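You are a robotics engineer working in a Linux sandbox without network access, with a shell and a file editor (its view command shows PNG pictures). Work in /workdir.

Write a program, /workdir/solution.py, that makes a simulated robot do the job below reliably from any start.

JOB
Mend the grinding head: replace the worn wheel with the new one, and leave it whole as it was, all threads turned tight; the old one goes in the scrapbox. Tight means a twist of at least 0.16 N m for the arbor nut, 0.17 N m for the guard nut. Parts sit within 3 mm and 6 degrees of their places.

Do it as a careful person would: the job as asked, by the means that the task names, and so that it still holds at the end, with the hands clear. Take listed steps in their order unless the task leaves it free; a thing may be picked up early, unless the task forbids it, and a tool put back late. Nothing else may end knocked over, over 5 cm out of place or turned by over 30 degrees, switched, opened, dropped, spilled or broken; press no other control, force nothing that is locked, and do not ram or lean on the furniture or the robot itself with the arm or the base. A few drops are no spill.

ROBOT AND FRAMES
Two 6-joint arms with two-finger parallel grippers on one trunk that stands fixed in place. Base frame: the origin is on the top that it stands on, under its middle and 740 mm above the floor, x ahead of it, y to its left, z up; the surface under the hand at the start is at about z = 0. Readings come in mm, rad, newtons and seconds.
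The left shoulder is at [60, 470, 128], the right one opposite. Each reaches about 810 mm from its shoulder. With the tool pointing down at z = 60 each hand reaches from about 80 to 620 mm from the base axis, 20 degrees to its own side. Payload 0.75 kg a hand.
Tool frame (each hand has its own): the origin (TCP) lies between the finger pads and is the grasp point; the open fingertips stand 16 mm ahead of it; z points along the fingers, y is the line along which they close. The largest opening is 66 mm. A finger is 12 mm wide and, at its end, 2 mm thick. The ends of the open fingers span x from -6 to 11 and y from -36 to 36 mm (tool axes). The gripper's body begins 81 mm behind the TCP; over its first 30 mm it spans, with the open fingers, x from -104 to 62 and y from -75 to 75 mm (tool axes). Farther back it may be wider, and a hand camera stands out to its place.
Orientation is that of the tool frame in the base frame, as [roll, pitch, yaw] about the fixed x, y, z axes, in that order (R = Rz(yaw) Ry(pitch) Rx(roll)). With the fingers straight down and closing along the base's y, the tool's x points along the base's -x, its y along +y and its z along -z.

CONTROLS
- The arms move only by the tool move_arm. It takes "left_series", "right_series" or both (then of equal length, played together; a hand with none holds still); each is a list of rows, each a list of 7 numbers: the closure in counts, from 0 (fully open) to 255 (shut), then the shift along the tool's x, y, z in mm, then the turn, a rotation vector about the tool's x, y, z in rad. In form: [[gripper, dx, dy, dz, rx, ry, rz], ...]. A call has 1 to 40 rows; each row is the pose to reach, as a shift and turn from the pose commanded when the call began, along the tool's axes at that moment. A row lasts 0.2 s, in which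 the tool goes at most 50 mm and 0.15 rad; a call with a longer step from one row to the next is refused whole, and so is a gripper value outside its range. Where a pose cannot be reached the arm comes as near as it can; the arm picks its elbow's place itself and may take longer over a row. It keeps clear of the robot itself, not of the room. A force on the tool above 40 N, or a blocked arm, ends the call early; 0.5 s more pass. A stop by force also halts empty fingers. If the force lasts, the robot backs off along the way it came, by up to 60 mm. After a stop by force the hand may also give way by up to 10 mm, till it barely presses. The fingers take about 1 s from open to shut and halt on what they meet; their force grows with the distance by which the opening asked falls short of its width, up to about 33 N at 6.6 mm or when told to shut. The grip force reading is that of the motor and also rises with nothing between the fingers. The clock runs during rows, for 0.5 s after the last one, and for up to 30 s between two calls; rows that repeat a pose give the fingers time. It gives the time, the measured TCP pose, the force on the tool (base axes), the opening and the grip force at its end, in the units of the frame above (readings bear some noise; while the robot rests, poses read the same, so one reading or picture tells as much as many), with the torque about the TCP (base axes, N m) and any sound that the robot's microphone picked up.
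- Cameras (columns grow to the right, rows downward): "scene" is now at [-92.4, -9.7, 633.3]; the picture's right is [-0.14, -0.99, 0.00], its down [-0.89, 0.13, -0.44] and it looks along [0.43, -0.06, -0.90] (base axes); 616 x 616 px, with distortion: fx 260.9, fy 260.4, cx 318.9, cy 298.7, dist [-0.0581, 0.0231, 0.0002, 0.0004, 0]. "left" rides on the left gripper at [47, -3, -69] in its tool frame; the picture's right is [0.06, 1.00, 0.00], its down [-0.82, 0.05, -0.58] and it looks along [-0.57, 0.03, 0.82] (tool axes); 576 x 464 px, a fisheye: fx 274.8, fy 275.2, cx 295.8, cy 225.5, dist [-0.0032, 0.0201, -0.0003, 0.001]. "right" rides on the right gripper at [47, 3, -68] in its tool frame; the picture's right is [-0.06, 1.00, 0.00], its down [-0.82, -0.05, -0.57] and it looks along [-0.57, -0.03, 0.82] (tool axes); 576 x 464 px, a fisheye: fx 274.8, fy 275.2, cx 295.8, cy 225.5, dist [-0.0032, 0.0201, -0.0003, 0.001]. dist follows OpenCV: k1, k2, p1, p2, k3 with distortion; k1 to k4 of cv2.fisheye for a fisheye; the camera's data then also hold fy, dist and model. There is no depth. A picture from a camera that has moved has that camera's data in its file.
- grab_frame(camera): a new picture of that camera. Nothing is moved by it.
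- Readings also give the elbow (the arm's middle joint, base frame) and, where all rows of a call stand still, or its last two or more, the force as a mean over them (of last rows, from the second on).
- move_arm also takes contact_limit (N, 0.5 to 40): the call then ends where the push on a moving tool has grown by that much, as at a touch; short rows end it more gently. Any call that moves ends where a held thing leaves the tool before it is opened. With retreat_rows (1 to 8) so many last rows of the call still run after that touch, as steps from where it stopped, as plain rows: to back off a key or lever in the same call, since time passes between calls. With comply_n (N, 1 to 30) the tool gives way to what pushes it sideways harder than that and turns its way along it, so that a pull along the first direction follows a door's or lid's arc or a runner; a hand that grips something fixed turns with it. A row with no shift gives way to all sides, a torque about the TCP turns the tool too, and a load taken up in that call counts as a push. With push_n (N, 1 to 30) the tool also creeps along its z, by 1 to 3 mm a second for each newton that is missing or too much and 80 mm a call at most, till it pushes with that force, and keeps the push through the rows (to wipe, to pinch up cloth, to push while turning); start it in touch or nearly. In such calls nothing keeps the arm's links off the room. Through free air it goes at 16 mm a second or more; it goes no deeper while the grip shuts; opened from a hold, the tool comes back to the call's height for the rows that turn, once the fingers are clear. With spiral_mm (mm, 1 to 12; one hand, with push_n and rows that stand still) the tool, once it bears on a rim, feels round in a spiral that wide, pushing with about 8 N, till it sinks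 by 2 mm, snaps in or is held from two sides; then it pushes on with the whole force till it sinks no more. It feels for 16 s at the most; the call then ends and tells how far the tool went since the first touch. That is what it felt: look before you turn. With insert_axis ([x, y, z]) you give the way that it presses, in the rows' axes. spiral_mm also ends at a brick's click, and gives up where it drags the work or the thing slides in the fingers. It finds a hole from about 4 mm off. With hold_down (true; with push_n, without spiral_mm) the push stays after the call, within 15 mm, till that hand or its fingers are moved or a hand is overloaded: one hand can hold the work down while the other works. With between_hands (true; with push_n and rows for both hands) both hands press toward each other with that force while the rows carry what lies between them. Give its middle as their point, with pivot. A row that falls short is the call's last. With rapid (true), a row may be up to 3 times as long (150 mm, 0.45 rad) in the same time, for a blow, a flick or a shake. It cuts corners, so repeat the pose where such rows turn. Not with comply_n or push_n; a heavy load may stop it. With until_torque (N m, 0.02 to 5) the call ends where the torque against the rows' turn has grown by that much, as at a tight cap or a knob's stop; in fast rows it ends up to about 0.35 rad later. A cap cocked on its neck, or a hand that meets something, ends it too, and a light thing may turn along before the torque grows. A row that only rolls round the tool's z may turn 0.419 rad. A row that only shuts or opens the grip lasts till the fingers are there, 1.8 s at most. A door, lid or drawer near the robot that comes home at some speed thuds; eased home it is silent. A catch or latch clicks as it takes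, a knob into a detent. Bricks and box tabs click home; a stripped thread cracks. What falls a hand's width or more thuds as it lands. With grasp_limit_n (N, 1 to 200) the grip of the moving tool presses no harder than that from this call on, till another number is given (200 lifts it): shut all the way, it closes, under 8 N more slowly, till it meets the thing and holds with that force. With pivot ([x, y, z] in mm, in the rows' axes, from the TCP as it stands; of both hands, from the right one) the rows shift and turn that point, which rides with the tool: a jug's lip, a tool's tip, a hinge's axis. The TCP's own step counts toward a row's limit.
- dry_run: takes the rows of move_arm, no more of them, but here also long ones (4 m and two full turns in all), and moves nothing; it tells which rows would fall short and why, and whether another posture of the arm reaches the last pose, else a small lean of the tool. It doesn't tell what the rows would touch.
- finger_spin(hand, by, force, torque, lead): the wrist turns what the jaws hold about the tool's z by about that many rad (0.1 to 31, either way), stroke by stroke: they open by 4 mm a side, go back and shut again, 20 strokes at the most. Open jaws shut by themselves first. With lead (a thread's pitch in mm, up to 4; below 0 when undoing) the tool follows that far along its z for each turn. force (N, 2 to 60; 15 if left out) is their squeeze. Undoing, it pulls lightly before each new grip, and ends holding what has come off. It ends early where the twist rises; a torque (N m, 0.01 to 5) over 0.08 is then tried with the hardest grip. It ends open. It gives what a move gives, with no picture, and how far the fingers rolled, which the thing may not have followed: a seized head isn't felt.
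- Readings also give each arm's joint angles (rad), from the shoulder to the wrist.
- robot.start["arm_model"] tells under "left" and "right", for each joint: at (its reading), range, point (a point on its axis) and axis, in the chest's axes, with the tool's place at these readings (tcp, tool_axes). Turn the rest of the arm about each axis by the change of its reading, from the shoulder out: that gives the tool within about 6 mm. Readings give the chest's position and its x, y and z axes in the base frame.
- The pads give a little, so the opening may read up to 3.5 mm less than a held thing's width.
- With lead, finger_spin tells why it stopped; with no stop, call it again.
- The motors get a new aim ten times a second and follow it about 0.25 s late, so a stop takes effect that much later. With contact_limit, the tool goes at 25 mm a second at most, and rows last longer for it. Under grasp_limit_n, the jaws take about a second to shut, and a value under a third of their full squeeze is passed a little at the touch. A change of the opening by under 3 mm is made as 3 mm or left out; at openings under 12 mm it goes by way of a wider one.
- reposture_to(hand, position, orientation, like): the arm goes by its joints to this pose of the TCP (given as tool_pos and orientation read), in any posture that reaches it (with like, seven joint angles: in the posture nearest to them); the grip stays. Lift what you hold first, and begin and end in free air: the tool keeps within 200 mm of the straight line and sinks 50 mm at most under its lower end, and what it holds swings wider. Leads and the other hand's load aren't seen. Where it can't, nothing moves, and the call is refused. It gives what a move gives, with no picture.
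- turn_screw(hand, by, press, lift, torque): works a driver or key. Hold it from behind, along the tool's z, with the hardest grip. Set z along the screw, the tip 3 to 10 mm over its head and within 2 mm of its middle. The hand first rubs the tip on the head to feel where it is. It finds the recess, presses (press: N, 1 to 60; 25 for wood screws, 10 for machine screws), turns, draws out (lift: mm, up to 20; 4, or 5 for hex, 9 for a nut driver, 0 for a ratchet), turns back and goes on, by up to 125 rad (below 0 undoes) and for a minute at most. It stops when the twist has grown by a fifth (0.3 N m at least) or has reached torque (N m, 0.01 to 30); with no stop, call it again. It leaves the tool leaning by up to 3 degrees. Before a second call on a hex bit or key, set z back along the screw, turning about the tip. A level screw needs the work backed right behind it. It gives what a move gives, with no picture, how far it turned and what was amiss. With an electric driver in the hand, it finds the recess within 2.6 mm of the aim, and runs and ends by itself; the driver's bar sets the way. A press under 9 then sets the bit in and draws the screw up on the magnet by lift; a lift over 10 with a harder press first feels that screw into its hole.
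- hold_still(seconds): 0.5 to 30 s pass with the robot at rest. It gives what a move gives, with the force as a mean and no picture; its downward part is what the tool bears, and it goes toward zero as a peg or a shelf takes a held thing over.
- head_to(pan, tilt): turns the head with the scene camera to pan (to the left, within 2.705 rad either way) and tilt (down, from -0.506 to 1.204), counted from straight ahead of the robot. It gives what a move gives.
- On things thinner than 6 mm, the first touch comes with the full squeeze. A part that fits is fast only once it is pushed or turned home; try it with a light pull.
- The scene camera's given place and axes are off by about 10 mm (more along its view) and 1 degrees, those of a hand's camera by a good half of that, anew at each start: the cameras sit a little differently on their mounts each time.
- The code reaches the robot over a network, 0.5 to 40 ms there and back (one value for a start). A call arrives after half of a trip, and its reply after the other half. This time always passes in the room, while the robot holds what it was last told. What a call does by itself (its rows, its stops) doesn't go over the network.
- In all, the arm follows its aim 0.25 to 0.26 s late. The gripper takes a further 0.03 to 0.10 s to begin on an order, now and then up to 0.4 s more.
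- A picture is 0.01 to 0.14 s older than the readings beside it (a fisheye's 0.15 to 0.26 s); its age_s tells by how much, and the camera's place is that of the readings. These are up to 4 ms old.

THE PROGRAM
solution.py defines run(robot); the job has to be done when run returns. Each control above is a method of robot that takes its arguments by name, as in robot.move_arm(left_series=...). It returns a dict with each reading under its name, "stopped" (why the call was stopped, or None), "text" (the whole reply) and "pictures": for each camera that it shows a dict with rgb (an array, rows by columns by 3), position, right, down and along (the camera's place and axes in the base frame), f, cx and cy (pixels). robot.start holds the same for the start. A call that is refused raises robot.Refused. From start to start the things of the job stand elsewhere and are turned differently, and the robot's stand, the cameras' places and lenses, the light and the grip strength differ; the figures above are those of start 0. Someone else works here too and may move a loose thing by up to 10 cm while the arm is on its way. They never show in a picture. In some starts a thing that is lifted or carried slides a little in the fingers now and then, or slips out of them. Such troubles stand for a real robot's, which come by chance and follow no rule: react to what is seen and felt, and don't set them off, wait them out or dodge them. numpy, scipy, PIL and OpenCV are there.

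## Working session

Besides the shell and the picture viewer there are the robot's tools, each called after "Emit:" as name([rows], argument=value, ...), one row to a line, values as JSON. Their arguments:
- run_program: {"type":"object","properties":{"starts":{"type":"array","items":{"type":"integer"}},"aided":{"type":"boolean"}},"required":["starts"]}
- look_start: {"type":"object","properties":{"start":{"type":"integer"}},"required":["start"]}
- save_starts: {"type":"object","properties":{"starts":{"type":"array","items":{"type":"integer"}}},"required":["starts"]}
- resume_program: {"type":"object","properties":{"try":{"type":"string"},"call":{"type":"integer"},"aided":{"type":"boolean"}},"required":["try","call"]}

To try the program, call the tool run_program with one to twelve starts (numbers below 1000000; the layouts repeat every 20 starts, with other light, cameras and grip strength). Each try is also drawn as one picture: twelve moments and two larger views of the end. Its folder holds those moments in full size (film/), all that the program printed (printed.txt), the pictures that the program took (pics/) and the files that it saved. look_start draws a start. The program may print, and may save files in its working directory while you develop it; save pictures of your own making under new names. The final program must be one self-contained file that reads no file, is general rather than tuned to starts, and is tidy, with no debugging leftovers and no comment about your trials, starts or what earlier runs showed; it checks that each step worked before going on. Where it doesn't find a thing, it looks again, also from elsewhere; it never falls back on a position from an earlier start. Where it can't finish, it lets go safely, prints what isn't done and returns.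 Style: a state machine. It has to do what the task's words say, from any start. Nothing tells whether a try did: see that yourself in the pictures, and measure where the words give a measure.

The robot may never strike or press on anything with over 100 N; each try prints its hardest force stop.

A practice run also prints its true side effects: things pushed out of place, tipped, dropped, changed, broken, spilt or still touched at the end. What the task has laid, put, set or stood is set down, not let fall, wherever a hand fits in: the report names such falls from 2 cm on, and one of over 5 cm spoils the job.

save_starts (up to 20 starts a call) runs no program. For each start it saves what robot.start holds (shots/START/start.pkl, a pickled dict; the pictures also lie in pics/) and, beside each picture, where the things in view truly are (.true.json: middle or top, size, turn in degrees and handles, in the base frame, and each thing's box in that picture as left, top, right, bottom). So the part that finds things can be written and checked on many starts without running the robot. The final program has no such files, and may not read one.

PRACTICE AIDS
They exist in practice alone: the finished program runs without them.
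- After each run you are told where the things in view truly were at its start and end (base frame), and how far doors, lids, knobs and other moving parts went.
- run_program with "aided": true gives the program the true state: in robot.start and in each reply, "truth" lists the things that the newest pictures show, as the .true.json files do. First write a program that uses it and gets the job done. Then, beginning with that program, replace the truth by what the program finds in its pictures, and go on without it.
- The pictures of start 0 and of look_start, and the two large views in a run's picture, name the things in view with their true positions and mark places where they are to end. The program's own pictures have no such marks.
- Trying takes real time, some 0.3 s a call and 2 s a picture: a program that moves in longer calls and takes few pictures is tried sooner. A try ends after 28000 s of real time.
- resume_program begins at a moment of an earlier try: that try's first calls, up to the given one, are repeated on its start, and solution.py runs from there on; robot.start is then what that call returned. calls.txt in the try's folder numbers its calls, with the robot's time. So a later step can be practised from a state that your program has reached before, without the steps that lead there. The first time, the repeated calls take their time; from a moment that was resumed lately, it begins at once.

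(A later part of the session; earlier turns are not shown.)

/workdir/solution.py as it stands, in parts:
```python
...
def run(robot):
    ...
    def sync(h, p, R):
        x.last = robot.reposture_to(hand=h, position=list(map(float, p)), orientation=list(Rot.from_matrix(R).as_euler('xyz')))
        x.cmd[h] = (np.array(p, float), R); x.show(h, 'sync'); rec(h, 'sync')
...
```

```bash
mkdir -p /workdir/src; cd /workdir; cat > src/a_geom.py <<'EOF'
"""Changes the wheel of the grinding head.

All work is done in the frame of the head: origin on the bench under the arbor, y along the guard, z up (mm).
The hand cameras fit edge models of the parts; that tells where the parts are and corrects the arms' readings.
"""
import cv2
import numpy as np
from scipy.spatial.transform import Rotation

# ---------------------------------------------------------------- geometry

DOWN = np.diag([-1.0, 1.0, -1.0])
UP = np.array([0.0, 0.0, 1.0])


class Trouble(Exception):
    """A step did not work."""


def rot(vector):
    return cv2.Rodrigues(np.asarray(vector, float))[0]


def rotvec(matrix):
    return Rotation.from_matrix(matrix).as_rotvec()


def pose(rotation, position):
    out = np.eye(4)
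    out[:3, :3], out[:3, 3] = rotation, position
    return out


def at(x, y, z, yaw=0.0):
    return pose(rot([0, 0, yaw]), [x, y, z])


def twist(x):
    return pose(rot(x[3:6]), x[:3])


def untwist(frame):
    return np.r_[frame[:3, 3], rotvec(frame[:3, :3])]


def inv(frame):
    return pose(frame[:3, :3].T, -frame[:3, :3].T @ frame[:3, 3])


def apply(frame, points):
    return np.asarray(points, float) @ frame[:3, :3].T + frame[:3, 3]


def shifted(frame, x=0.0, y=0.0, z=0.0):
    return pose(frame[:3, :3], frame[:3, 3] + [x, y, z])


def hand_down(position, yaw):
    return pose(rot([0, 0, yaw]) @ DOWN, position)


def heading(frame):
    """Turn about the vertical of a part, or of a tool that points down."""
    return np.arctan2(-frame[0, 1], frame[1, 1])


def tilt(frame):
    return np.arccos(min(1.0, abs(frame[2, 2])))


def wrap(angle):
    return (angle + np.pi) % (2 * np.pi) - np.pi


def norm(vectors):
    return np.linalg.norm(vectors, axis=-1)


EOF
cat > src/b_parts.py <<'EOF'
# ---------------------------------------------------------------- shapes of the parts

COLOURS = {'wood': (150, 112, 62), 'green': (98, 115, 92), 'orange': (190, 68, 24), 'black': (42, 40, 38),
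           'steel': (128, 120, 102), 'screw': (170, 165, 150), 'brass': (135, 95, 18), 'worn': (70, 60, 52),
           'pink': (215, 130, 130), 'blue': (55, 100, 140), 'red': (120, 24, 20), 'hole': (40, 32, 25),
           'unknown': (0, 0, 0)}
MATERIALS = list(COLOURS)
LOG_COLOURS = np.log(np.array(list(COLOURS.values())) + 8.0)
WOOD, UNKNOWN = MATERIALS.index('wood'), MATERIALS.index('unknown')


class Block:
    def __init__(self, material, low, high):
        self.material, self.low, self.high = MATERIALS.index(material), np.array(low, float), np.array(high, float)

    def span(self, origin, rays):
        a, b = (self.low - origin) / rays, (self.high - origin) / rays
        return np.minimum(a, b).max(1), np.maximum(a, b).min(1)

    def outline(self, eye):
        points, tangents = [], []
        for axis in range(3):
            length = self.high[axis] - self.low[axis]
            count = int(np.clip(length / 3.7 + 0.13, 2, 40))
            for first in (self.low, self.high):
                for second in (self.low, self.high):
                    line = np.tile(first, (count, 1))
                    line[:, (axis + 2) % 3] = second[(axis + 2) % 3]
                    line[:, axis] = self.low[axis] + length * (np.arange(count) + 0.5) / count
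                    points.append(line)
                    tangents.append(np.tile(np.eye(3)[axis], (count, 1)))
        return np.vstack(points), np.vstack(tangents)


class Round:
    """An upright cylinder, or a cone where the top has a radius of its own."""

    def __init__(self, material, radius, bottom, top, x=0.0, y=0.0, top_radius=None):
        self.material, self.radius, self.bottom, self.top = MATERIALS.index(material), radius, bottom, top
        self.middle = np.array([x, y], float)
        self.slope = 0.0 if top_radius is None else (top_radius - radius) / (top - bottom)

    def radius_at(self, z):
        return self.radius + self.slope * (z - self.bottom)

    def span(self, origin, rays):
        low, high = (self.bottom - origin[2]) / rays[:, 2], (self.top - origin[2]) / rays[:, 2]
        offset, radius, growth = origin[:2] - self.middle, self.radius_at(origin[2]), self.slope * rays[:, 2]
        a = rays[:, 0] ** 2 + rays[:, 1] ** 2 - growth ** 2
        b = rays[:, :2] @ offset - radius * growth
        root = np.sqrt(b * b - a * (offset @ offset - radius ** 2))
        enter = np.where((a > 0) | (growth > 0), (-b - root) / a, -np.inf)
        leave = np.where((a > 0) | (growth < 0), (-b + root) / a, np.inf)
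        return np.maximum(np.minimum(low, high), enter), np.minimum(np.maximum(low, high), leave)

    def surface(self, angle, z):
        angle, z = np.broadcast_arrays(angle, z)
        radius = self.radius_at(z)
        return np.c_[self.middle[0] + radius * np.cos(angle), self.middle[1] + radius * np.sin(angle), z]

    def outline(self, eye):
        points, tangents = [], []
        angles = np.linspace(0, 2 * np.pi, int(np.clip(self.radius * 3.3 + 0.137, 12, 60)), endpoint=False)
        for z in (self.top, self.bottom)[:1 + (self.top - self.bottom > 0.5)]:
            points.append(self.surface(angles, z))
            tangents.append(np.c_[-np.sin(angles), np.cos(angles), 0 * angles])
        count = int((self.top - self.bottom) / 2.3 + 0.137)
        if count:
            heights = self.bottom + (self.top - self.bottom) * (np.arange(count) + 0.5) / count
            offset = eye[:2] - self.middle
            aside = np.arccos(np.clip(self.radius_at(eye[2]) / (norm(offset) + 1e-6), -1, 1))
            for angle in np.arctan2(offset[1], offset[0]) + np.array([-aside, aside]):
                points.append(self.surface(angle, heights))
                tangents.append(np.tile([self.slope * np.cos(angle), self.slope * np.sin(angle), 1], (count, 1)))
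        return np.vstack(points), np.vstack(tangents)


POST_Y = 74.0
STUD_TOP = 124.0
SPINDLE_TOP = 90.0

HEAD = [Block('green', [-54.3, -99, 0], [54.3, 99, 13.7]), Round('green', 36, 13.7, 34, top_radius=32),
        Block('unknown', [-54.5, -48, 0], [-53.3, 48, 12.7]), Block('unknown', [30, -9, 15], [52, 9, 32]),
        Round('steel', 14, 34, 45), Round('steel', 7, 45, SPINDLE_TOP),
        *[Round('screw', 4.5, 13.7, 15.4, x, y) for x in (-43.2, 43.2) for y in (-88.2, 88.2)],
        *[Round('steel', 8.9, 13.7, 105, 0, y) for y in (-POST_Y, POST_Y)],
        *[Round('steel', 3, 105, STUD_TOP, 0, y) for y in (-POST_Y, POST_Y)]]
GUARD = [Block('orange', [-15.9, -90, 0], [15.9, 90, 5]), Round('orange', 41.8, -2.8, 0),
         Round('black', 6.7, 5, 16), Round('black', 12.7, 16, 28.7),
         Block('unknown', [0, -42, -60], [12, -38, -3]), Block('unknown', [0, 38, -60], [12, 42, -3]),
         Block('unknown', [12, -40, -60], [30, -28, -3]), Block('unknown', [12, 28, -60], [30, 40, -3]),
         Block('unknown', [28, -30, -60], [42, 30, -3])]
GUARD_NUT = [Round('black', 8.3, 0, 5.9), Round('black', 12.2, 5.9, 16.3)]
ARBOR_NUT = [Round('brass', 9, 0, 6), Round('brass', 14.5, 6, 16)]
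FLANGE = [Round('steel', 18.2, 0, 11)]
WORN_WHEEL = [Round('worn', 27.6, 0, 19)]
NEW_WHEEL = [Round('pink', 28, 0, 19), Round('blue', 19, 19, 19.05), Round('hole', 8.5, 19.05, 19.1)]
SCRAPBOX = [Block('red', [-60, -60, 0], [60, 60, 35])]


class Part:
    """A thing with its shape and its pose: in the head's frame, or in the tool's frame of the arm that holds it."""

    def __init__(self, name, solids, place):
        self.name, self.solids, self.pose, self.holder = name, solids, place, None


EOF
cat > src/c_vision.py <<'EOF'
# ---------------------------------------------------------------- pictures

FINGER_EDGES = np.array([[[6.2, 0, 16], [-0.8, 0, 16]], [[-3.1, 0.35, 11.75], [-25.5, 6.6, -50.2]],
                         [[9.05, 3.45, 12.45], [16.8, 20.4, -26.25]], [[9.95, 6.5, -43.1], [16.15, 7.35, -49.7]],
                         [[12.7, 7.6, -55.55], [5.2, 7.35, -55.6]], [[-18.85, 7.75, -62.2], [-18.95, 7.75, -68.5]]])
FINGER_EDGE_POINTS = (6, 30, 20, 8, 8, 8)
FINGER_EDGE_SIDES = (1, 1, -1, 1, 1, 1)
FINGER_OUTLINE = np.array([[8.5, 0, 16], [-1.7, 0, 16], [-26, 6.6, -51], [-26, 7, -57], [-19, 7.7, -62], [-19, 8, -72],
                           [0, 20, -85], [18, 28, -72], [18, 28, -59], [25, 28, -52], [24, 28, -44], [18.5, 24, -35]])
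HUE_FIRST = np.eye(3) - 0.2


class View:
    """One picture, with its lens and the camera's pose as the robot reads it."""

    def __init__(self, picture):
        self.image = cv2.GaussianBlur(picture['rgb'].astype(np.float32), (0, 0), 0.8)
        self.focal = np.array([picture['f'], picture['fy']])
        self.centre = np.array([picture['cx'], picture['cy']])
        self.dist, self.fisheye = np.array(picture['dist']), picture['model'] == 'fisheye'
        axes = np.array([picture['right'], picture['down'], picture['along']]).T
        self.read_pose = pose(Rotation.from_matrix(axes).as_matrix(), picture['position'])
        self.camera = self.read_pose
        self.free = np.zeros(self.image.shape[:2], np.uint8)
        self.free[4:-4, 4:-4] = 1

    def stretch(self, r):
        k, r2 = self.dist, r * r
        return 1 + r2 * (k[0] + r2 * (k[1] + (r2 * (k[2] + r2 * k[3]) if self.fisheye else 0)))

    def project(self, points):
        side = norm(points[..., :2]) + 1e-9
        angle = np.arctan2(side, points[..., 2])
        r = angle if self.fisheye else np.tan(np.minimum(angle, 1.2))
        return points[..., :2] * (r * self.stretch(r) / side)[..., None] * self.focal + self.centre

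    def rays(self, pixels):
        flat = (np.asarray(pixels, float) - self.centre) / self.focal
        r = seen = norm(flat) + 1e-9
        for _ in range(8):
            r = seen / self.stretch(r)
        angle = r if self.fisheye else np.arctan(r)
        return np.concatenate([flat * (np.sin(angle) / seen)[..., None], np.cos(angle)[..., None]], -1)

    def on_level(self, pixels, z):
        rays, eye = self.rays(pixels) @ self.camera[:3, :3].T, self.camera[:3, 3]
        return eye + rays * ((z - eye[2]) / np.minimum(rays[..., 2], -1e-3))[..., None]

    def normals(self, points, tangents):
        pixels = self.project(points)
        along = self.project(points + 0.05 * tangents) - pixels
        along /= norm(along)[:, None] + 1e-12
        return pixels, np.c_[-along[:, 1], along[:, 0]]

    def sensitivity(self, points, normals):
        """How far an edge moves across itself, in pixels, for each mm that its point moves."""
        here = self.project(points)
        return np.stack([((self.project(points + step) - here) * normals).sum(1) / 1e-3
                         for step in np.eye(3) * 1e-3], 1)

    def hide_fingers(self, mount, opening):
        self.free[:] = 0
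        cv2.circle(self.free, tuple(int(c) for c in self.centre), 280, 1, -1)
        self.free[:4] = self.free[-30:] = self.free[:, :4] = self.free[:, -4:] = 0
        outline = np.linspace(FINGER_OUTLINE, np.roll(FINGER_OUTLINE, -1, 0), 8, axis=1).reshape(-1, 3)
        for side in (-1, 1):
            pixels = self.project(apply(inv(mount), (outline + [0, opening / 2, 0]) * [1, side, 1]))
            cv2.fillPoly(self.free, [pixels.round().astype(np.int32)], 0)
            cv2.polylines(self.free, [pixels.round().astype(np.int32)], True, 0, 7)

    def is_free(self, pixels):
        return sample(self.free, pixels[None], cv2.INTER_NEAREST)[0] > 0

    def find_edges(self, pixels, normals, steps, reach):
        """Offset across each edge to the best change of colour like steps (zero: any change), and how good it is."""
        offsets = np.arange(-reach - 3, reach + 4)
        profile = sample(self.image, pixels[:, None] + offsets[None, :, None] * normals[:, None])
        slope = norm(profile[:, 4:-2] - profile[:, 2:-4])
        shade = np.log(profile + 8) @ HUE_FIRST
        change = (shade[:, 5:-1] + shade[:, 6:] - shade[:, :-6] - shade[:, 1:-5]) / 2
        wanted = steps @ HUE_FIRST
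        size = norm(wanted)[:, None] + 1e-9
        along = (change * wanted[:, None]).sum(2) / size
        score = np.clip(along / size / 0.6, 0, 1) * np.clip((along / (norm(change) + 1e-6) - 0.3) / 0.5, 0, 1)
        score = np.where(size > 1e-6, score, 1) * np.clip(slope / 15, 0, 1)
        score[:, 1:-1] *= (slope[:, 1:-1] >= slope[:, :-2]) & (slope[:, 1:-1] >= slope[:, 2:])
        score[:, [0, -1]] = 0
        best = np.clip(np.argmax(score * np.exp(-0.5 * (offsets[3:-3] / reach) ** 2), 1), 1, 2 * reach - 1)
        before, top, after = (slope[np.arange(len(best)), best + i] for i in (-1, 0, 1))
        fine = np.clip(0.5 * (before - after) / np.minimum(before - 2 * top + after, -1e-9), -1, 1)
        return best - reach + fine, score[np.arange(len(best)), best]


def sample(image, pixels, mode=cv2.INTER_LINEAR):
    return cv2.remap(image, pixels.astype(np.float32), None, mode, borderMode=cv2.BORDER_REPLICATE)


def robust_step(jacobian, offsets, scores, reach, state, stiffness):
    """The change of state that brings the edges onto those found, held by the prior's stiffness; and its spread."""
    step = np.zeros(len(state))
    for scale in np.maximum(reach / np.array([1, 2, 4, 6, 6]), 0.7):
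        weights = scores / (1 + ((offsets - jacobian @ step) / scale) ** 2) ** 2 / max(1, scale) ** 2
        spread = np.linalg.inv(jacobian.T @ (jacobian * weights[:, None]) + stiffness)
        step = spread @ (jacobian.T @ (weights * offsets) - stiffness @ state)
    return step, spread


def fit_mount(view, given, opening):
    """The camera's true pose in the tool's frame, from the edges of the open fingers; and the share that fits."""
    lines = [(np.linspace(*edge + [0, opening / 2, 0], count) * [1, side, 1],
              np.tile((edge[1] - edge[0]) * [1, side, 1] * side * inward, (count, 1)) / norm(edge[1] - edge[0]))
             for side in (-1, 1) for edge, count, inward in zip(FINGER_EDGES, FINGER_EDGE_POINTS, FINGER_EDGE_SIDES)]
    points, tangents = (np.vstack(column) for column in zip(*lines))
    local = apply(inv(given), points)
    _, normals = view.normals(local, tangents @ given[:3, :3])
    shade = np.log(cv2.GaussianBlur(view.image.mean(2), (0, 0), 2.5) + 10)
    gradient = np.dstack([cv2.Sobel(shade, -1, 1, 0), cv2.Sobel(shade, -1, 0, 1)])
    shifts = np.mgrid[-13:13.1:1, -13:13.1:1, -24:24.1:2].reshape(3, -1).T
    contrast = (sample(gradient, view.project(local[None, ::2] - shifts[:, None])) * normals[::2]).sum(2)
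    state = np.r_[shifts[np.clip(contrast, -1, 0.8).mean(1).argmax()], 0, 0, 0]
    stiffness = np.diag(np.array([8, 8, 15, 0.012, 0.012, 0.012]) ** -2.0)
    for reach in (7, 5, 4, 3, 3):
        mount = given @ twist(state)
        local = apply(inv(mount), points)
        pixels, normals = view.normals(local, tangents @ mount[:3, :3])
        offsets, scores = view.find_edges(pixels, normals, np.full((len(points), 3), 0.7), reach)
        inside = view.is_free(pixels) & (norm(pixels - view.centre) < 282)
        moves = view.sensitivity(local, normals)
        jacobian = -np.c_[moves, np.cross(local, moves)]
        state = state + robust_step(jacobian, offsets, scores * inside, reach, state, stiffness)[0]
    return given @ twist(state), np.mean(((np.abs(offsets) < 0.7) & (scores > 0.2))[inside])


def cast(parts, frames, rays):
    """Material and distance of what each ray from the camera meets first; frames are the parts' poses as it sees them."""
    material, distance = np.full(len(rays), WOOD), np.full(len(rays), np.inf)
    with np.errstate(all='ignore'):
        for part, frame in zip(parts, frames):
            origin, local = inv(frame)[:3, 3], rays @ frame[:3, :3]
            for solid in part.solids:
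                enter, leave = solid.span(origin, local)
                nearer = (enter <= leave) & (enter > 0) & (enter < distance)
                material[nearer], distance[nearer] = solid.material, enter[nearer]
    return material, distance


def visible_edges(view, parts, frames, shown):
    """Points on the edges of the shown parts that the picture should show, and the change of colour across each."""
    points, tangents, owner, wooden = [], [], [], []
    for index in shown:
        frame = frames[index]
        for solid in parts[index].solids:
            if solid.material != UNKNOWN:
                line, along = solid.outline(inv(frame)[:3, 3])
                points.append(apply(frame, line))
                tangents.append(along @ frame[:3, :3].T)
                owner += [index] * len(line)
                wooden += [solid.material == WOOD] * len(line)
    points = np.vstack(points)
    pixels, normals = view.normals(points, np.vstack(tangents))
    points, pixels, normals, owner, wooden = (np.asarray(a)[view.is_free(pixels)]
                                              for a in (points, pixels, normals, owner, wooden))
    beside = pixels[:, None] + np.array([-2.5, -0.25, 0.25, 2.5])[None, :, None] * normals[:, None]
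    material, distance = (a.reshape(-1, 4) for a in cast(parts, frames, view.rays(beside.reshape(-1, 2))))
    keep = ((material[:, 0] == material[:, 1]) & (material[:, 2] == material[:, 3]) & (material != UNKNOWN).all(1)
            & ((material[:, 1] != material[:, 2]) | wooden) & (distance[:, 1:3].min(1) > norm(points) - 3))
    steps = LOG_COLOURS[material[:, 2]] - LOG_COLOURS[material[:, 1]]
    return points[keep], pixels[keep], normals[keep], steps[keep], owner[keep]


class Fit:
    """Moves the camera and the loose parts until the edges of the shown parts lie on those in the picture.

    poses gives each part's pose: in the head's frame, or in the camera's for the part named as held.
    loose gives for each part that may move its spread along and about its own axes.
    """

    def __init__(self, view, poses, shown, loose, camera_spread, reaches, held=None, first_guess=None):
        parts = list(poses)
        movers = list(loose)
        stiffness = np.diag(np.concatenate([np.zeros(6)] + [np.array(loose[p], float) ** -2.0 for p in movers]))
        stiffness[:6, :6] = np.linalg.inv(camera_spread)
        state = np.zeros(len(stiffness))
        if first_guess is not None:
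            state[:6] = first_guess
        self.found, self.expected = dict.fromkeys(parts, 0), dict.fromkeys(parts, 0)
        spread = np.linalg.inv(stiffness)
        for reach in (*reaches, None):
            self.shift, self.spread = state[:6], spread[:6, :6]
            self.camera = view.camera @ twist(self.shift)
            self.poses = dict(poses)
            self.poses.update({p: poses[p] @ twist(state[6 * i + 6:6 * i + 12]) for i, p in enumerate(movers)})
            frames = [self.poses[p] if p is held else inv(self.camera) @ self.poses[p] for p in parts]
            points, pixels, normals, steps, owner = visible_edges(view, parts, frames, [parts.index(p) for p in shown])
            if len(points) < 8:
                return
            offsets, scores = view.find_edges(pixels, normals, steps, reach or 3)
            if reach is None:
                break
            moves = view.sensitivity(points, normals)
            jacobian = np.zeros((len(points), len(state)))
            jacobian[:, :6] = -np.c_[moves, np.cross(points, moves)]
            if held in poses:
                jacobian[owner == parts.index(held), :6] = 0
            for i, part in enumerate(movers):
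                mine, frame = owner == parts.index(part), frames[parts.index(part)]
                local = moves[mine] @ frame[:3, :3]
                jacobian[mine, 6 * i + 6:6 * i + 12] = np.c_[local, np.cross(apply(inv(frame), points[mine]), local)]
            step, spread = robust_step(jacobian, offsets, scores, reach, state, stiffness)
            state = state + step
        good = (np.abs(offsets) < 1.3) & (scores > 0.3)
        self.marks = pixels, offsets, scores
        for index, part in enumerate(parts):
            self.found[part], self.expected[part] = int(good[owner == index].sum()), int((owner == index).sum())

    def share(self, *parts):
        """The share of these parts' edges that were found."""
        return sum(self.found[p] for p in parts) / (sum(self.expected[p] for p in parts) + 8)


EOF
cat > src/d_arm.py <<'EOF'
# ---------------------------------------------------------------- arms

JOINTS = [0, 1, 3, 4, 5, 6]
SAG = np.array([0, -0.020, -0.009, 0, 0, 0])
FRICTION = np.array([0.0025, 0.016, 0.009, 0.0025, 0.004, 0.004])
FULL_OPENING = 66.0
SHUT = 255
ERROR_SPREAD = np.r_[0.04, 0.02, 0.02, 0.06, 0.04, 0.06, 0.015, 0.015, 12, 12, 3, 0.4, 0.3, 0.5, 0.004, 0.004]
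LOCAL_SPREAD = np.array([0.5, 0.5, 0.6, 0.003, 0.003, 0.003])


class Link:
    """The robot's controls, with the newest readings."""

    def __init__(self, robot):
        self.robot, self.readings = robot, robot.start

    def call(self, control, **arguments):
        reply = getattr(self.robot, control)(**arguments)
        if 'left_tool_pos' in reply:
            self.readings = reply
        return reply

    def picture(self, camera):
        return View(self.call('grab_frame', camera=camera)['pictures'][camera])


class Arm:
    """One arm. A Kalman filter learns from the pictures how its true pose differs from the read one.

    The filter's state: six joint offsets, the flex of shoulder and elbow, the shift of the base, the tool's shift
    and lean, and a remainder that only holds near the last picture.
    """

    def __init__(self, link, side, base):
        self.link, self.side, self.base = link, side, base
        model = link.robot.start['arm_model'][side]
        chest = pose(np.array(link.readings['chest axes']).T, link.readings['chest position'])
        self.zero, self.limits = np.array(model['at'])[JOINTS], np.array(model['range'])[JOINTS]
        self.pivots = apply(chest, np.array(model['point'])[JOINTS])
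        self.axes = np.array(model['axis'])[JOINTS] @ chest[:3, :3].T
        self.axes /= norm(self.axes)[:, None]
        self.home = chest @ pose(Rotation.from_matrix(np.array(model['tool_axes']).T).as_matrix(), model['tcp'])
        self.shoulder = apply(base, self.pivots[1])
        self.length = norm(self.pivots[2] - self.pivots[1]) + norm(self.pivots[4] - self.pivots[2])
        self.wrist = norm(self.home[:3, 3] - self.pivots[4])
        self.error = np.zeros(22)
        self.error_spread = np.diag(np.r_[ERROR_SPREAD, LOCAL_SPREAD] ** 2)
        self.seen_at = self.joints()
        self.lead = np.zeros(6)
        self.closure, self.mount, self.load = 0, None, None

    def read(self, name):
        return self.link.readings[f'{self.side}_{name}']

    def read_pose(self):
        return pose(Rotation.from_euler('xyz', self.read('orientation')).as_matrix(), self.read('tool_pos'))

    def forward(self, joints):
        """The tool's pose in the base frame for these joint readings, and how it moves with each."""
        frame, axes, pivots = np.eye(4), [], []
        for axis, pivot, angle in zip(self.axes, self.pivots, joints - self.zero):
            axes.append(frame[:3, :3] @ axis)
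            pivots.append(apply(frame, pivot))
            turn = rot(axis * angle)
            frame = frame @ pose(turn, pivot - turn @ pivot)
        frame = frame @ self.home
        return frame, np.c_[np.cross(axes, frame[:3, 3] - np.array(pivots)), axes].T

    def joints(self):
        """The joint readings, refined by the finer reading of the tool's pose."""
        joints = np.array(self.read('joint angles'))[JOINTS]
        frame, jacobian = self.forward(joints)
        weights = np.array([0.2, 0.2, 0.2, 0.002, 0.002, 0.002]) ** -2.0
        return joints + np.linalg.solve(jacobian.T @ (jacobian * weights[:, None]) + np.eye(6) / 0.001 ** 2,
                                        jacobian.T @ (weights * difference(self.read_pose(), frame)))

    def truly(self, joints):
        """The tool's true pose in the head's frame, and how it moves with each number of the filter's state."""
        error = self.error
        lever = self.forward(joints)[1][2, 1:3] / 500
        frame, jacobian = self.forward(joints + error[:6] + np.r_[0, error[6:8] * lever, 0, 0, 0])
        frame = self.base @ frame @ twist(np.r_[error[11:16], 0])
        jacobian = np.kron(np.eye(2), self.base[:3, :3]) @ jacobian
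        tool = np.kron(np.eye(2), frame[:3, :3])[:, :5]
        frame = pose(rot(error[19:22]) @ frame[:3, :3], frame[:3, 3] + error[8:11] + error[16:19])
        return frame, np.c_[jacobian, jacobian[:, 1:3] * lever, np.eye(6)[:, :3], tool, np.eye(6)]

    def pose(self):
        return self.truly(self.joints())[0]

    def camera_spread(self):
        """Lets the local remainder fade with the way since the last picture; gives the spread of the camera's pose."""
        joints = self.joints()
        kept = np.r_[np.ones(16), np.full(6, 0.97 * np.exp(-norm((joints - self.seen_at) * [1, 1, 1, 1, 1, 0.3]) / 0.5))]
        self.seen_at, self.error = joints, self.error * kept
        self.error_spread = self.error_spread * np.outer(kept, kept)
        self.error_spread[16:, 16:] += np.diag(LOCAL_SPREAD ** 2 * (1 - kept[16:] ** 2))
        frame, jacobian = self.truly(joints)
        camera = frame @ self.mount
        carry = np.eye(6)
        carry[:3, 3:] = np.cross(np.eye(3), camera[:3, 3] - frame[:3, 3]).T
        self.seen_through = np.kron(np.eye(2), camera[:3, :3].T) @ carry @ jacobian
        return self.seen_through @ self.error_spread @ self.seen_through.T

    def learn(self, fit):
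        before = self.seen_through @ self.error_spread @ self.seen_through.T
        gain = self.error_spread @ self.seen_through.T @ np.linalg.inv(before)
        self.error = self.error + gain @ fit.shift
        self.error_spread = self.error_spread - gain @ (before - fit.spread) @ gain.T
        for _ in range(3):
            frame, jacobian = self.truly(self.seen_at)
            gain = self.error_spread @ jacobian.T @ np.linalg.inv(jacobian @ self.error_spread @ jacobian.T)
            self.error = self.error + gain @ difference(fit.camera @ inv(self.mount), frame)

    def stretch(self, target):
        """How far the wrist lies from the shoulder at this pose, as a share of the stretched arm."""
        return norm(apply(target, [0, 0, -self.wrist]) - self.shoulder) / self.length

    def solve(self, target, joints):
        for _ in range(40):
            frame, jacobian = self.truly(joints)
            miss = difference(target, frame)
            if norm(miss[:3]) < 0.01 and norm(miss[3:]) < 1e-4:
                return joints
            step = np.linalg.solve(jacobian[:, :6], miss)
            joints = joints + step * min(1.0, 0.3 / np.abs(step).max())
            joints[2] = max(joints[2], self.limits[2, 0])
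        raise Trouble(f'the {self.side} arm does not reach that far')

    def plan(self, target, stride, joints):
        """Joint readings along the straight way from joints to the target, turning the way that the wrist allows."""
        start = self.truly(joints)[0]
        turn = wrap(heading(target) - heading(start))
        swing = [np.arctan2(*(frame[:2, 3] - self.shoulder[:2])[::-1]) for frame in (start, target)]
        sense = np.sign(self.truly(joints)[1][5, 5])
        roll = joints[5] + sense * (turn - wrap(swing[1] - swing[0]))
        turn += sense * (wrap(roll) - roll)
        lean = rotvec(start[:3, :3].T @ rot([0, 0, -turn]) @ target[:3, :3])
        shift = target[:3, 3] - start[:3, 3]
        count = int(np.ceil(max(norm(shift) / stride, (abs(turn) + norm(lean)) / 0.085, 1)))
        way = []
        for share in np.arange(1, count + 1) / count:
            rotation = rot([0, 0, share * turn]) @ start[:3, :3] @ rot(share * lean)
            joints = self.solve(pose(rotation, start[:3, 3] + share * shift), joints)
            way.append(joints)
        return way

    def play(self, way, rest=1, pressing=False, **options):
        """Follows the joint way. Each joint's aim leads by its friction, so that the joint itself keeps to the way."""
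        before = self.joints()
        lead, aims = self.lead, []
        for last, joints in zip([before] + way, way):
            wanted = lead + 10 * (joints - last)
            lead = np.clip(wanted, np.minimum(-FRICTION, lead), np.maximum(FRICTION, lead))
            lead = np.where((joints - last) * lead < 0, np.clip(lead, -FRICTION, FRICTION), lead)
            aims.append(joints + lead)
        aims += aims[-1:] * rest
        aim = before + self.lead
        for first in range(0, len(aims), 40):
            origin = inv(self.forward(aim + SAG)[0])
            rows = [[self.closure, *untwist(origin @ self.forward(a + SAG)[0]).tolist()] for a in aims[first:first + 40]]
            reply = self.link.call('move_arm', **{f'{self.side}_series': rows}, **options)
            aim = aims[first:first + 40][-1]
            if reply['stopped']:
                self.lead = np.zeros(6)
                return reply['stopped']
        now = self.joints()
        self.lead = aim - now
        if not pressing:
            moved = np.abs(way[-1] - before) > 0.01
            self.lead = np.clip(self.lead, -FRICTION, FRICTION)
        return None

    def move(self, *targets, stride=22.0, **options):
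        way = [self.joints()]
        for target in targets:
            way += self.plan(target, stride, way[-1])
        return self.play(way[1:], **options)

    def settle(self, target, within=0.5, tries=6):
        """Corrects the pose until the tool is at the target; gives the miss that is left, in mm."""
        for attempt in range(tries + 1):
            miss = difference(target, self.pose())
            size = max(norm(miss[:2]), 0.6 * abs(miss[2]), 70 * norm(miss[3:]))
            if size < within or attempt == tries:
                return size
            self.move(target, stride=8.0)

    def grip(self, opening=None, **options):
        """Opens the fingers to that width, or shuts them; gives the width that they end at."""
        self.closure = SHUT if opening is None else int(round(SHUT * (1 - opening / FULL_OPENING)))
        self.link.call('move_arm', **{f'{self.side}_series': [[self.closure, 0, 0, 0, 0, 0, 0]] * 3}, **options)
        return self.read('opening')


def difference(target, frame):
    return np.r_[target[:3, 3] - frame[:3, 3], rotvec(target[:3, :3] @ frame[:3, :3].T)]


EOF
cat > dev/dbg.py <<'EOF'
import pickle, time
np.set_printoptions(precision=2, suppress=True, linewidth=200)
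COUNT = [0]
def overlay(view, fit, name, s=2):
    im = cv2.resize(np.clip(view.image, 0, 255).astype(np.uint8)[..., ::-1], None, fx=s, fy=s, interpolation=cv2.INTER_CUBIC)
    if fit is not None and hasattr(fit, 'marks'):
        for p, o, w in zip(*fit.marks):
            cv2.circle(im, tuple(int(v) for v in (p + 0.5) * s * 16 - 8), 16, (0, 255, 0) if abs(o) < 1.3 and w > 0.3 else (255, 255, 0) if w > 0.3 else (255, 0, 255), -1, cv2.LINE_AA, 4)
    COUNT[0] += 1
    cv2.imwrite(f'v{COUNT[0]:03d}_{name}.jpg', im, [cv2.IMWRITE_JPEG_QUALITY, 90])
    return COUNT[0]
EOF
cat > dev/e3.py <<'EOF'
class Lab:
    def __init__(s, robot):
        s.link = Link(robot); s.robot = robot
        c = [t['centre'] for t in robot.start['truth'] if t['name'] == 'wheel guard'][0]
        s.base = at(-c[0], -c[1], 0)
        s.arms = {h: Arm(s.link, h, s.base) for h in ('left', 'right')}
        s.head = Part('head', HEAD, at(0, 0, 0)); s.guard = Part('guard', GUARD, at(0, 0, 105))
        s.nl = Part('nl', GUARD_NUT, at(0, 74, 110)); s.nr = Part('nr', GUARD_NUT, at(0, -74, 110))
        s.an = Part('an', ARBOR_NUT, at(0, 0, 75)); s.fl = Part('fl', FLANGE, at(0, 0, 64)); s.ww = Part('ww', WORN_WHEEL, at(0, 0, 45))
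        s.parts = [s.head, s.guard, s.nl, s.nr, s.an, s.fl, s.ww]
        for h, a in s.arms.items():
            v = View(robot.start['pictures'][h]); given = inv(a.read_pose()) @ v.read_pose
            a.mount, q = fit_mount(v, given, a.read('opening')); print(h, 'mount', untwist(inv(given) @ a.mount) * [1, 1, 1, 57, 57, 57], q)
    def look(s, a, loose={}, name='', coarse=False, shown=None):
        reply = s.link.call('grab_frame', camera=a.side); v = View(reply['pictures'][a.side]); v.hide_fingers(a.mount, a.read('opening'))
        sp = a.camera_spread(); v.camera = a.pose() @ a.mount
        poses = {p: (inv(a.mount) @ p.pose if p.holder is a else p.pose) for p in s.parts if p.holder in (None, a)}
        shown = list(poses) if shown is None else shown
        if coarse:
            fit = max((Fit(v, poses, shown, loose, sp, (20, 14, 9, 5, 3), a.load, np.r_[0, 0, 0, i, j, 0]) for i in (-.07, 0, .07) for j in (-.07, 0, .07)), key=lambda f: f.share(*shown))
        else: fit = Fit(v, poses, shown, loose, sp, (8, 5, 3, 3), a.load)
        a.learn(fit); n = overlay(v, fit, name)
        for p in loose: p.pose = a.mount @ fit.poses[p] if p.holder else fit.poses[p]
        print(' look', n, name, a.side, 'shift', fit.shift * [1, 1, 1, 57, 57, 57], {p.name: f'{fit.found[p]}/{fit.expected[p]}' for p in shown if fit.expected[p]}, {p.name: untwist(p.pose @ (pose(DOWN, [0, 0, 0]) if p.holder else np.eye(4))) * [1, 1, 1, 57, 57, 57] for p in loose})
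        pickle.dump(dict(pic=dict(reply['pictures'][a.side]), camera=fit.camera, mount=a.mount, opening=a.read('opening'), poses={p.name: (fit.camera @ fit.poses[p] if p.holder else fit.poses[p]) for p in poses}), open(f'v{n:03d}_{name}.pkl', 'wb'))
        return fit
    def say(s, a, tag, target=None):
        T = a.pose()
        print(tag, 't', s.link.readings['t'], T[:3, 3], np.degrees(rotvec(T[:3, :3] @ DOWN)), '' if target is None else ('miss', difference(target, T) * [1, 1, 1, 57, 57, 57]), 'F', a.read('contact_force'), 'T', a.read('torque'), 'open', a.read('opening'), a.read('gripper_force'), 'lead', np.round(a.lead * 1000), s.link.readings['stopped'])
    def go(s, a, T, tag='go', n=3, **k):
        a.move(T, **k); s.say(a, tag, T)
        for i in range(n):
            if a.settle(T, tries=0) < 0.5: break
            a.move(T, stride=8); s.say(a, '  fix', T)
    def spin(s, a, **k):
        r = s.link.call('finger_spin', hand=a.side, **k); a.lead = np.zeros(6); s.say(a, f'spin {k}')
        print('   ', [l for l in r['text'].split('\n') if not l.startswith(('left_', 'right_', 'chest', 'head pan', 't:'))], [k for k in r if not k.startswith(('left_', 'right_'))])
        return r
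EOF
cat > dev/x1.py <<'EOF'
def run(robot):
    s = Lab(robot); L, R = s.arms['left'], s.arms['right']
    R.move(hand_down([0, -300, 260], 0))
    s.go(L, hand_down([-10, 40, 190], 0), n=0); s.look(L, name='first', coarse=True)
    s.go(L, hand_down([0, 74, 165], -0.8)); s.look(L, name='second')
    s.go(L, hand_down([0, 74, 150], -0.8)); s.look(L, name='third')
    L.grip(40)
    s.go(L, hand_down([0, 74, 129], -0.8), stride=5); s.look(L, name='down')
    s.go(L, hand_down([0, 74, 129], -0.8), stride=5)
    L.grip(); s.say(L, 'shut'); s.look(L, name='shut')
    for i in range(6):
        s.spin(L, by=-6.28, force=20, lead=-1.5)
        s.look(L, {s.nl: [1, 1, 5, .01, .01, .01]}, name='spun')
        if L.read('gripper_force') > 3: break
    L.closure = SHUT
    s.go(L, shifted(L.pose(), z=25), stride=5, n=0); s.look(L, name='up')
EOF
cat src/[a-d]_*.py dev/dbg.py dev/e3.py dev/x1.py > solution.py; python3 -c "import solution"
```

```text
(no output)
```

Emit:
run_program(starts=[0], aided=true)

```text
start 0: the program ran to its end; ended at 257 s after 39 calls; force stops 0; side effects: guard nut is still touched; picture: runs/004_start0/film.png
truly, at the start (base frame, mm): wheel guard middle [255.0, 65.0, 90.0], turned -90.0 degrees; new wheel middle [133.0, -8.0, 10.0], turned 102.0 degrees; guard nut middle [255.0, 139.0, 118.0], turned -90.0 degrees; guard nut middle [255.0, -9.0, 118.0], turned -90.0 degrees; worn wheel middle [255.0, 65.0, 55.0], turned -90.0 degrees; scrapbox top [221.0, -203.0, 4.0], turned -104.0 degrees; guard rest middle [341.0, 315.0, 42.0], turned -90.0 degrees; guard board middle [305.0, 315.0, 9.0], turned -90.0 degrees; scrapbox middle [221.0, -203.0, 18.0], turned -104.0 degrees; wheel change leaflet middle [560.0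, 46.0, 133.0], turned -91.0 degrees
truly, at the end (base frame, mm): wheel guard middle [255.0, 65.0, 90.0], turned -90.0 degrees; new wheel middle [133.0, -8.0, 10.0], turned 102.0 degrees; outer flange middle [255.0, 65.0, 70.0], turned -90.0 degrees; guard nut middle [255.0, 139.0, 124.0], turned -103.0 degrees; guard nut middle [255.0, -9.0, 118.0], turned -90.0 degrees; worn wheel middle [255.0, 65.0, 55.0], turned -90.0 degrees; scrapbox top [221.0, -203.0, 4.0], turned -104.0 degrees; guard rest middle [341.0, 315.0, 42.0], turned -90.0 degrees; guard board middle [305.0, 315.0, 9.0], turned -90.0 degrees; scrapbox middle [221.0, -203.0, 18.0], turned -104.0 degrees; wheel change leaflet middle [560.0, 46.0, 133.0], turned -91.0 degrees
)}
spin {'by': -6.28, 'force': 20, 'lead': -1.5} t 142.9 [ -0.14  74.04 127.38] [ -0.27  -1.02 -51.68]  F [1.9, -1.9, 1.1] T [0.04, 0.06, -0.02] open 35.5 0.0 lead [0. 0. 0. 0. 0. 0.] None
    ['fingers rolled: -6.283', 'strokes: 4'] ['stopped', 'text', 't', 'chest position', 'chest axes', 'head pan, tilt', 'fingers rolled', 'strokes', 'truth', 'pictures']
 look 8 spun left shift [ 0.01 -0.16  0.14  0.02  0.    0.03] {'head': '84/94', 'guard': '14/19', 'nl': '46/48', 'ww': '6/6'} {'nl': array([ -0.29,  74.4 , 113.6 ,  -0.11,   0.01,  -0.  ])}
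spin {'by': -6.28, 'force': 20, 'lead': -1.5} t 179.4 [  0.09  73.72 127.65] [ -0.06  -1.23 -54.02]  F [1.1, -1.5, 0.5] T [0.05, 0.09, 0.01] open 35.5 0.1 lead [0. 0. 0. 0. 0. 0.] None
    ['fingers rolled: -6.283', 'strokes: 4'] ['stopped', 'text', 't', 'chest position', 'chest axes', 'head pan, tilt', 'fingers rolled', 'strokes', 'truth', 'pictures']
 look 9 spun left shift [-0.05 -0.02  0.04  0.   -0.01  0.01] {'head': '79/108', 'guard': '15/20', 'nl': '45/47'} {'nl': array([ -0.35,  74.36, 114.46,  -0.15,   0.03,  -0.  ])}
spin {'by': -6.28, 'force': 20, 'lead': -1.5} t 217.6 [ -0.66  74.01 128.57] [  0.08  -1.22 -55.66]  F [0.8, -2.5, 0.3] T [0.04, 0.08, -0.02] open 35.5 0.1 lead [0. 0. 0. 0. 0. 0.] None
    ['fingers rolled: -6.283', 'strokes: 4'] ['stopped', 'text', 't', 'chest position', 'chest axes', 'head pan, tilt', 'fingers rolled', 'strokes', 'truth', 'pictures']
 look 10 spun left shift [-0.06 -0.02  0.01 -0.03  0.03  0.03] {'head': '82/113', 'guard': '28/32', 'nl': '46/47'} {'nl': array([ -0.42,  74.35, 115.53,  -0.18,   0.06,  -0.  ])}
spin {'by': -6.28, 'force': 20, 'lead': -1.5} t 255.3 [ -0.06  73.49 130.96] [  0.26  -1.44 -57.91]  F [0.8, -2.7, 1.1] T [0.06, 0.09, -0.02] open 35.5 0.1 lead [0. 0. 0. 0. 0. 0.] None
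    ['fingers rolled: -6.283', 'strokes: 4'] ['stopped', 'text', 't', 'chest position', 'chest axes', 'head pan, tilt', 'fingers rolled', 'strokes', 'truth', 'pictures']
 look 11 spun left shift [-0.05 -0.06 -0.04  0.02  0.04  0.02] {'head': '88/118', 'guard': '36/38', 'nl': '44/45'} {'nl': array([ -0.44,  74.28, 116.44,  -0.24,   0.13,  -0.  ])}
go t 257.1 [ -1.91  76.29 142.82] [  1.32   0.33 -58.29] ('miss', array([ 1.8 , -2.71, 13.14, -1.67, -1.  ,  0.37])) F [-0.8, -0.2, -23.7] T [-0.18, -0.01, 0.02] open 22.2 33.1 lead [ -0. -16.  -9.   2.   4.   2.] None
 look 12 up left shift [-0.1  -0.03 -0.02 -0.03  0.07 -0.  ] {'head': '87/112', 'guard': '17/18', 'nl': '23/24', 'ww': '6/7'} {}
```

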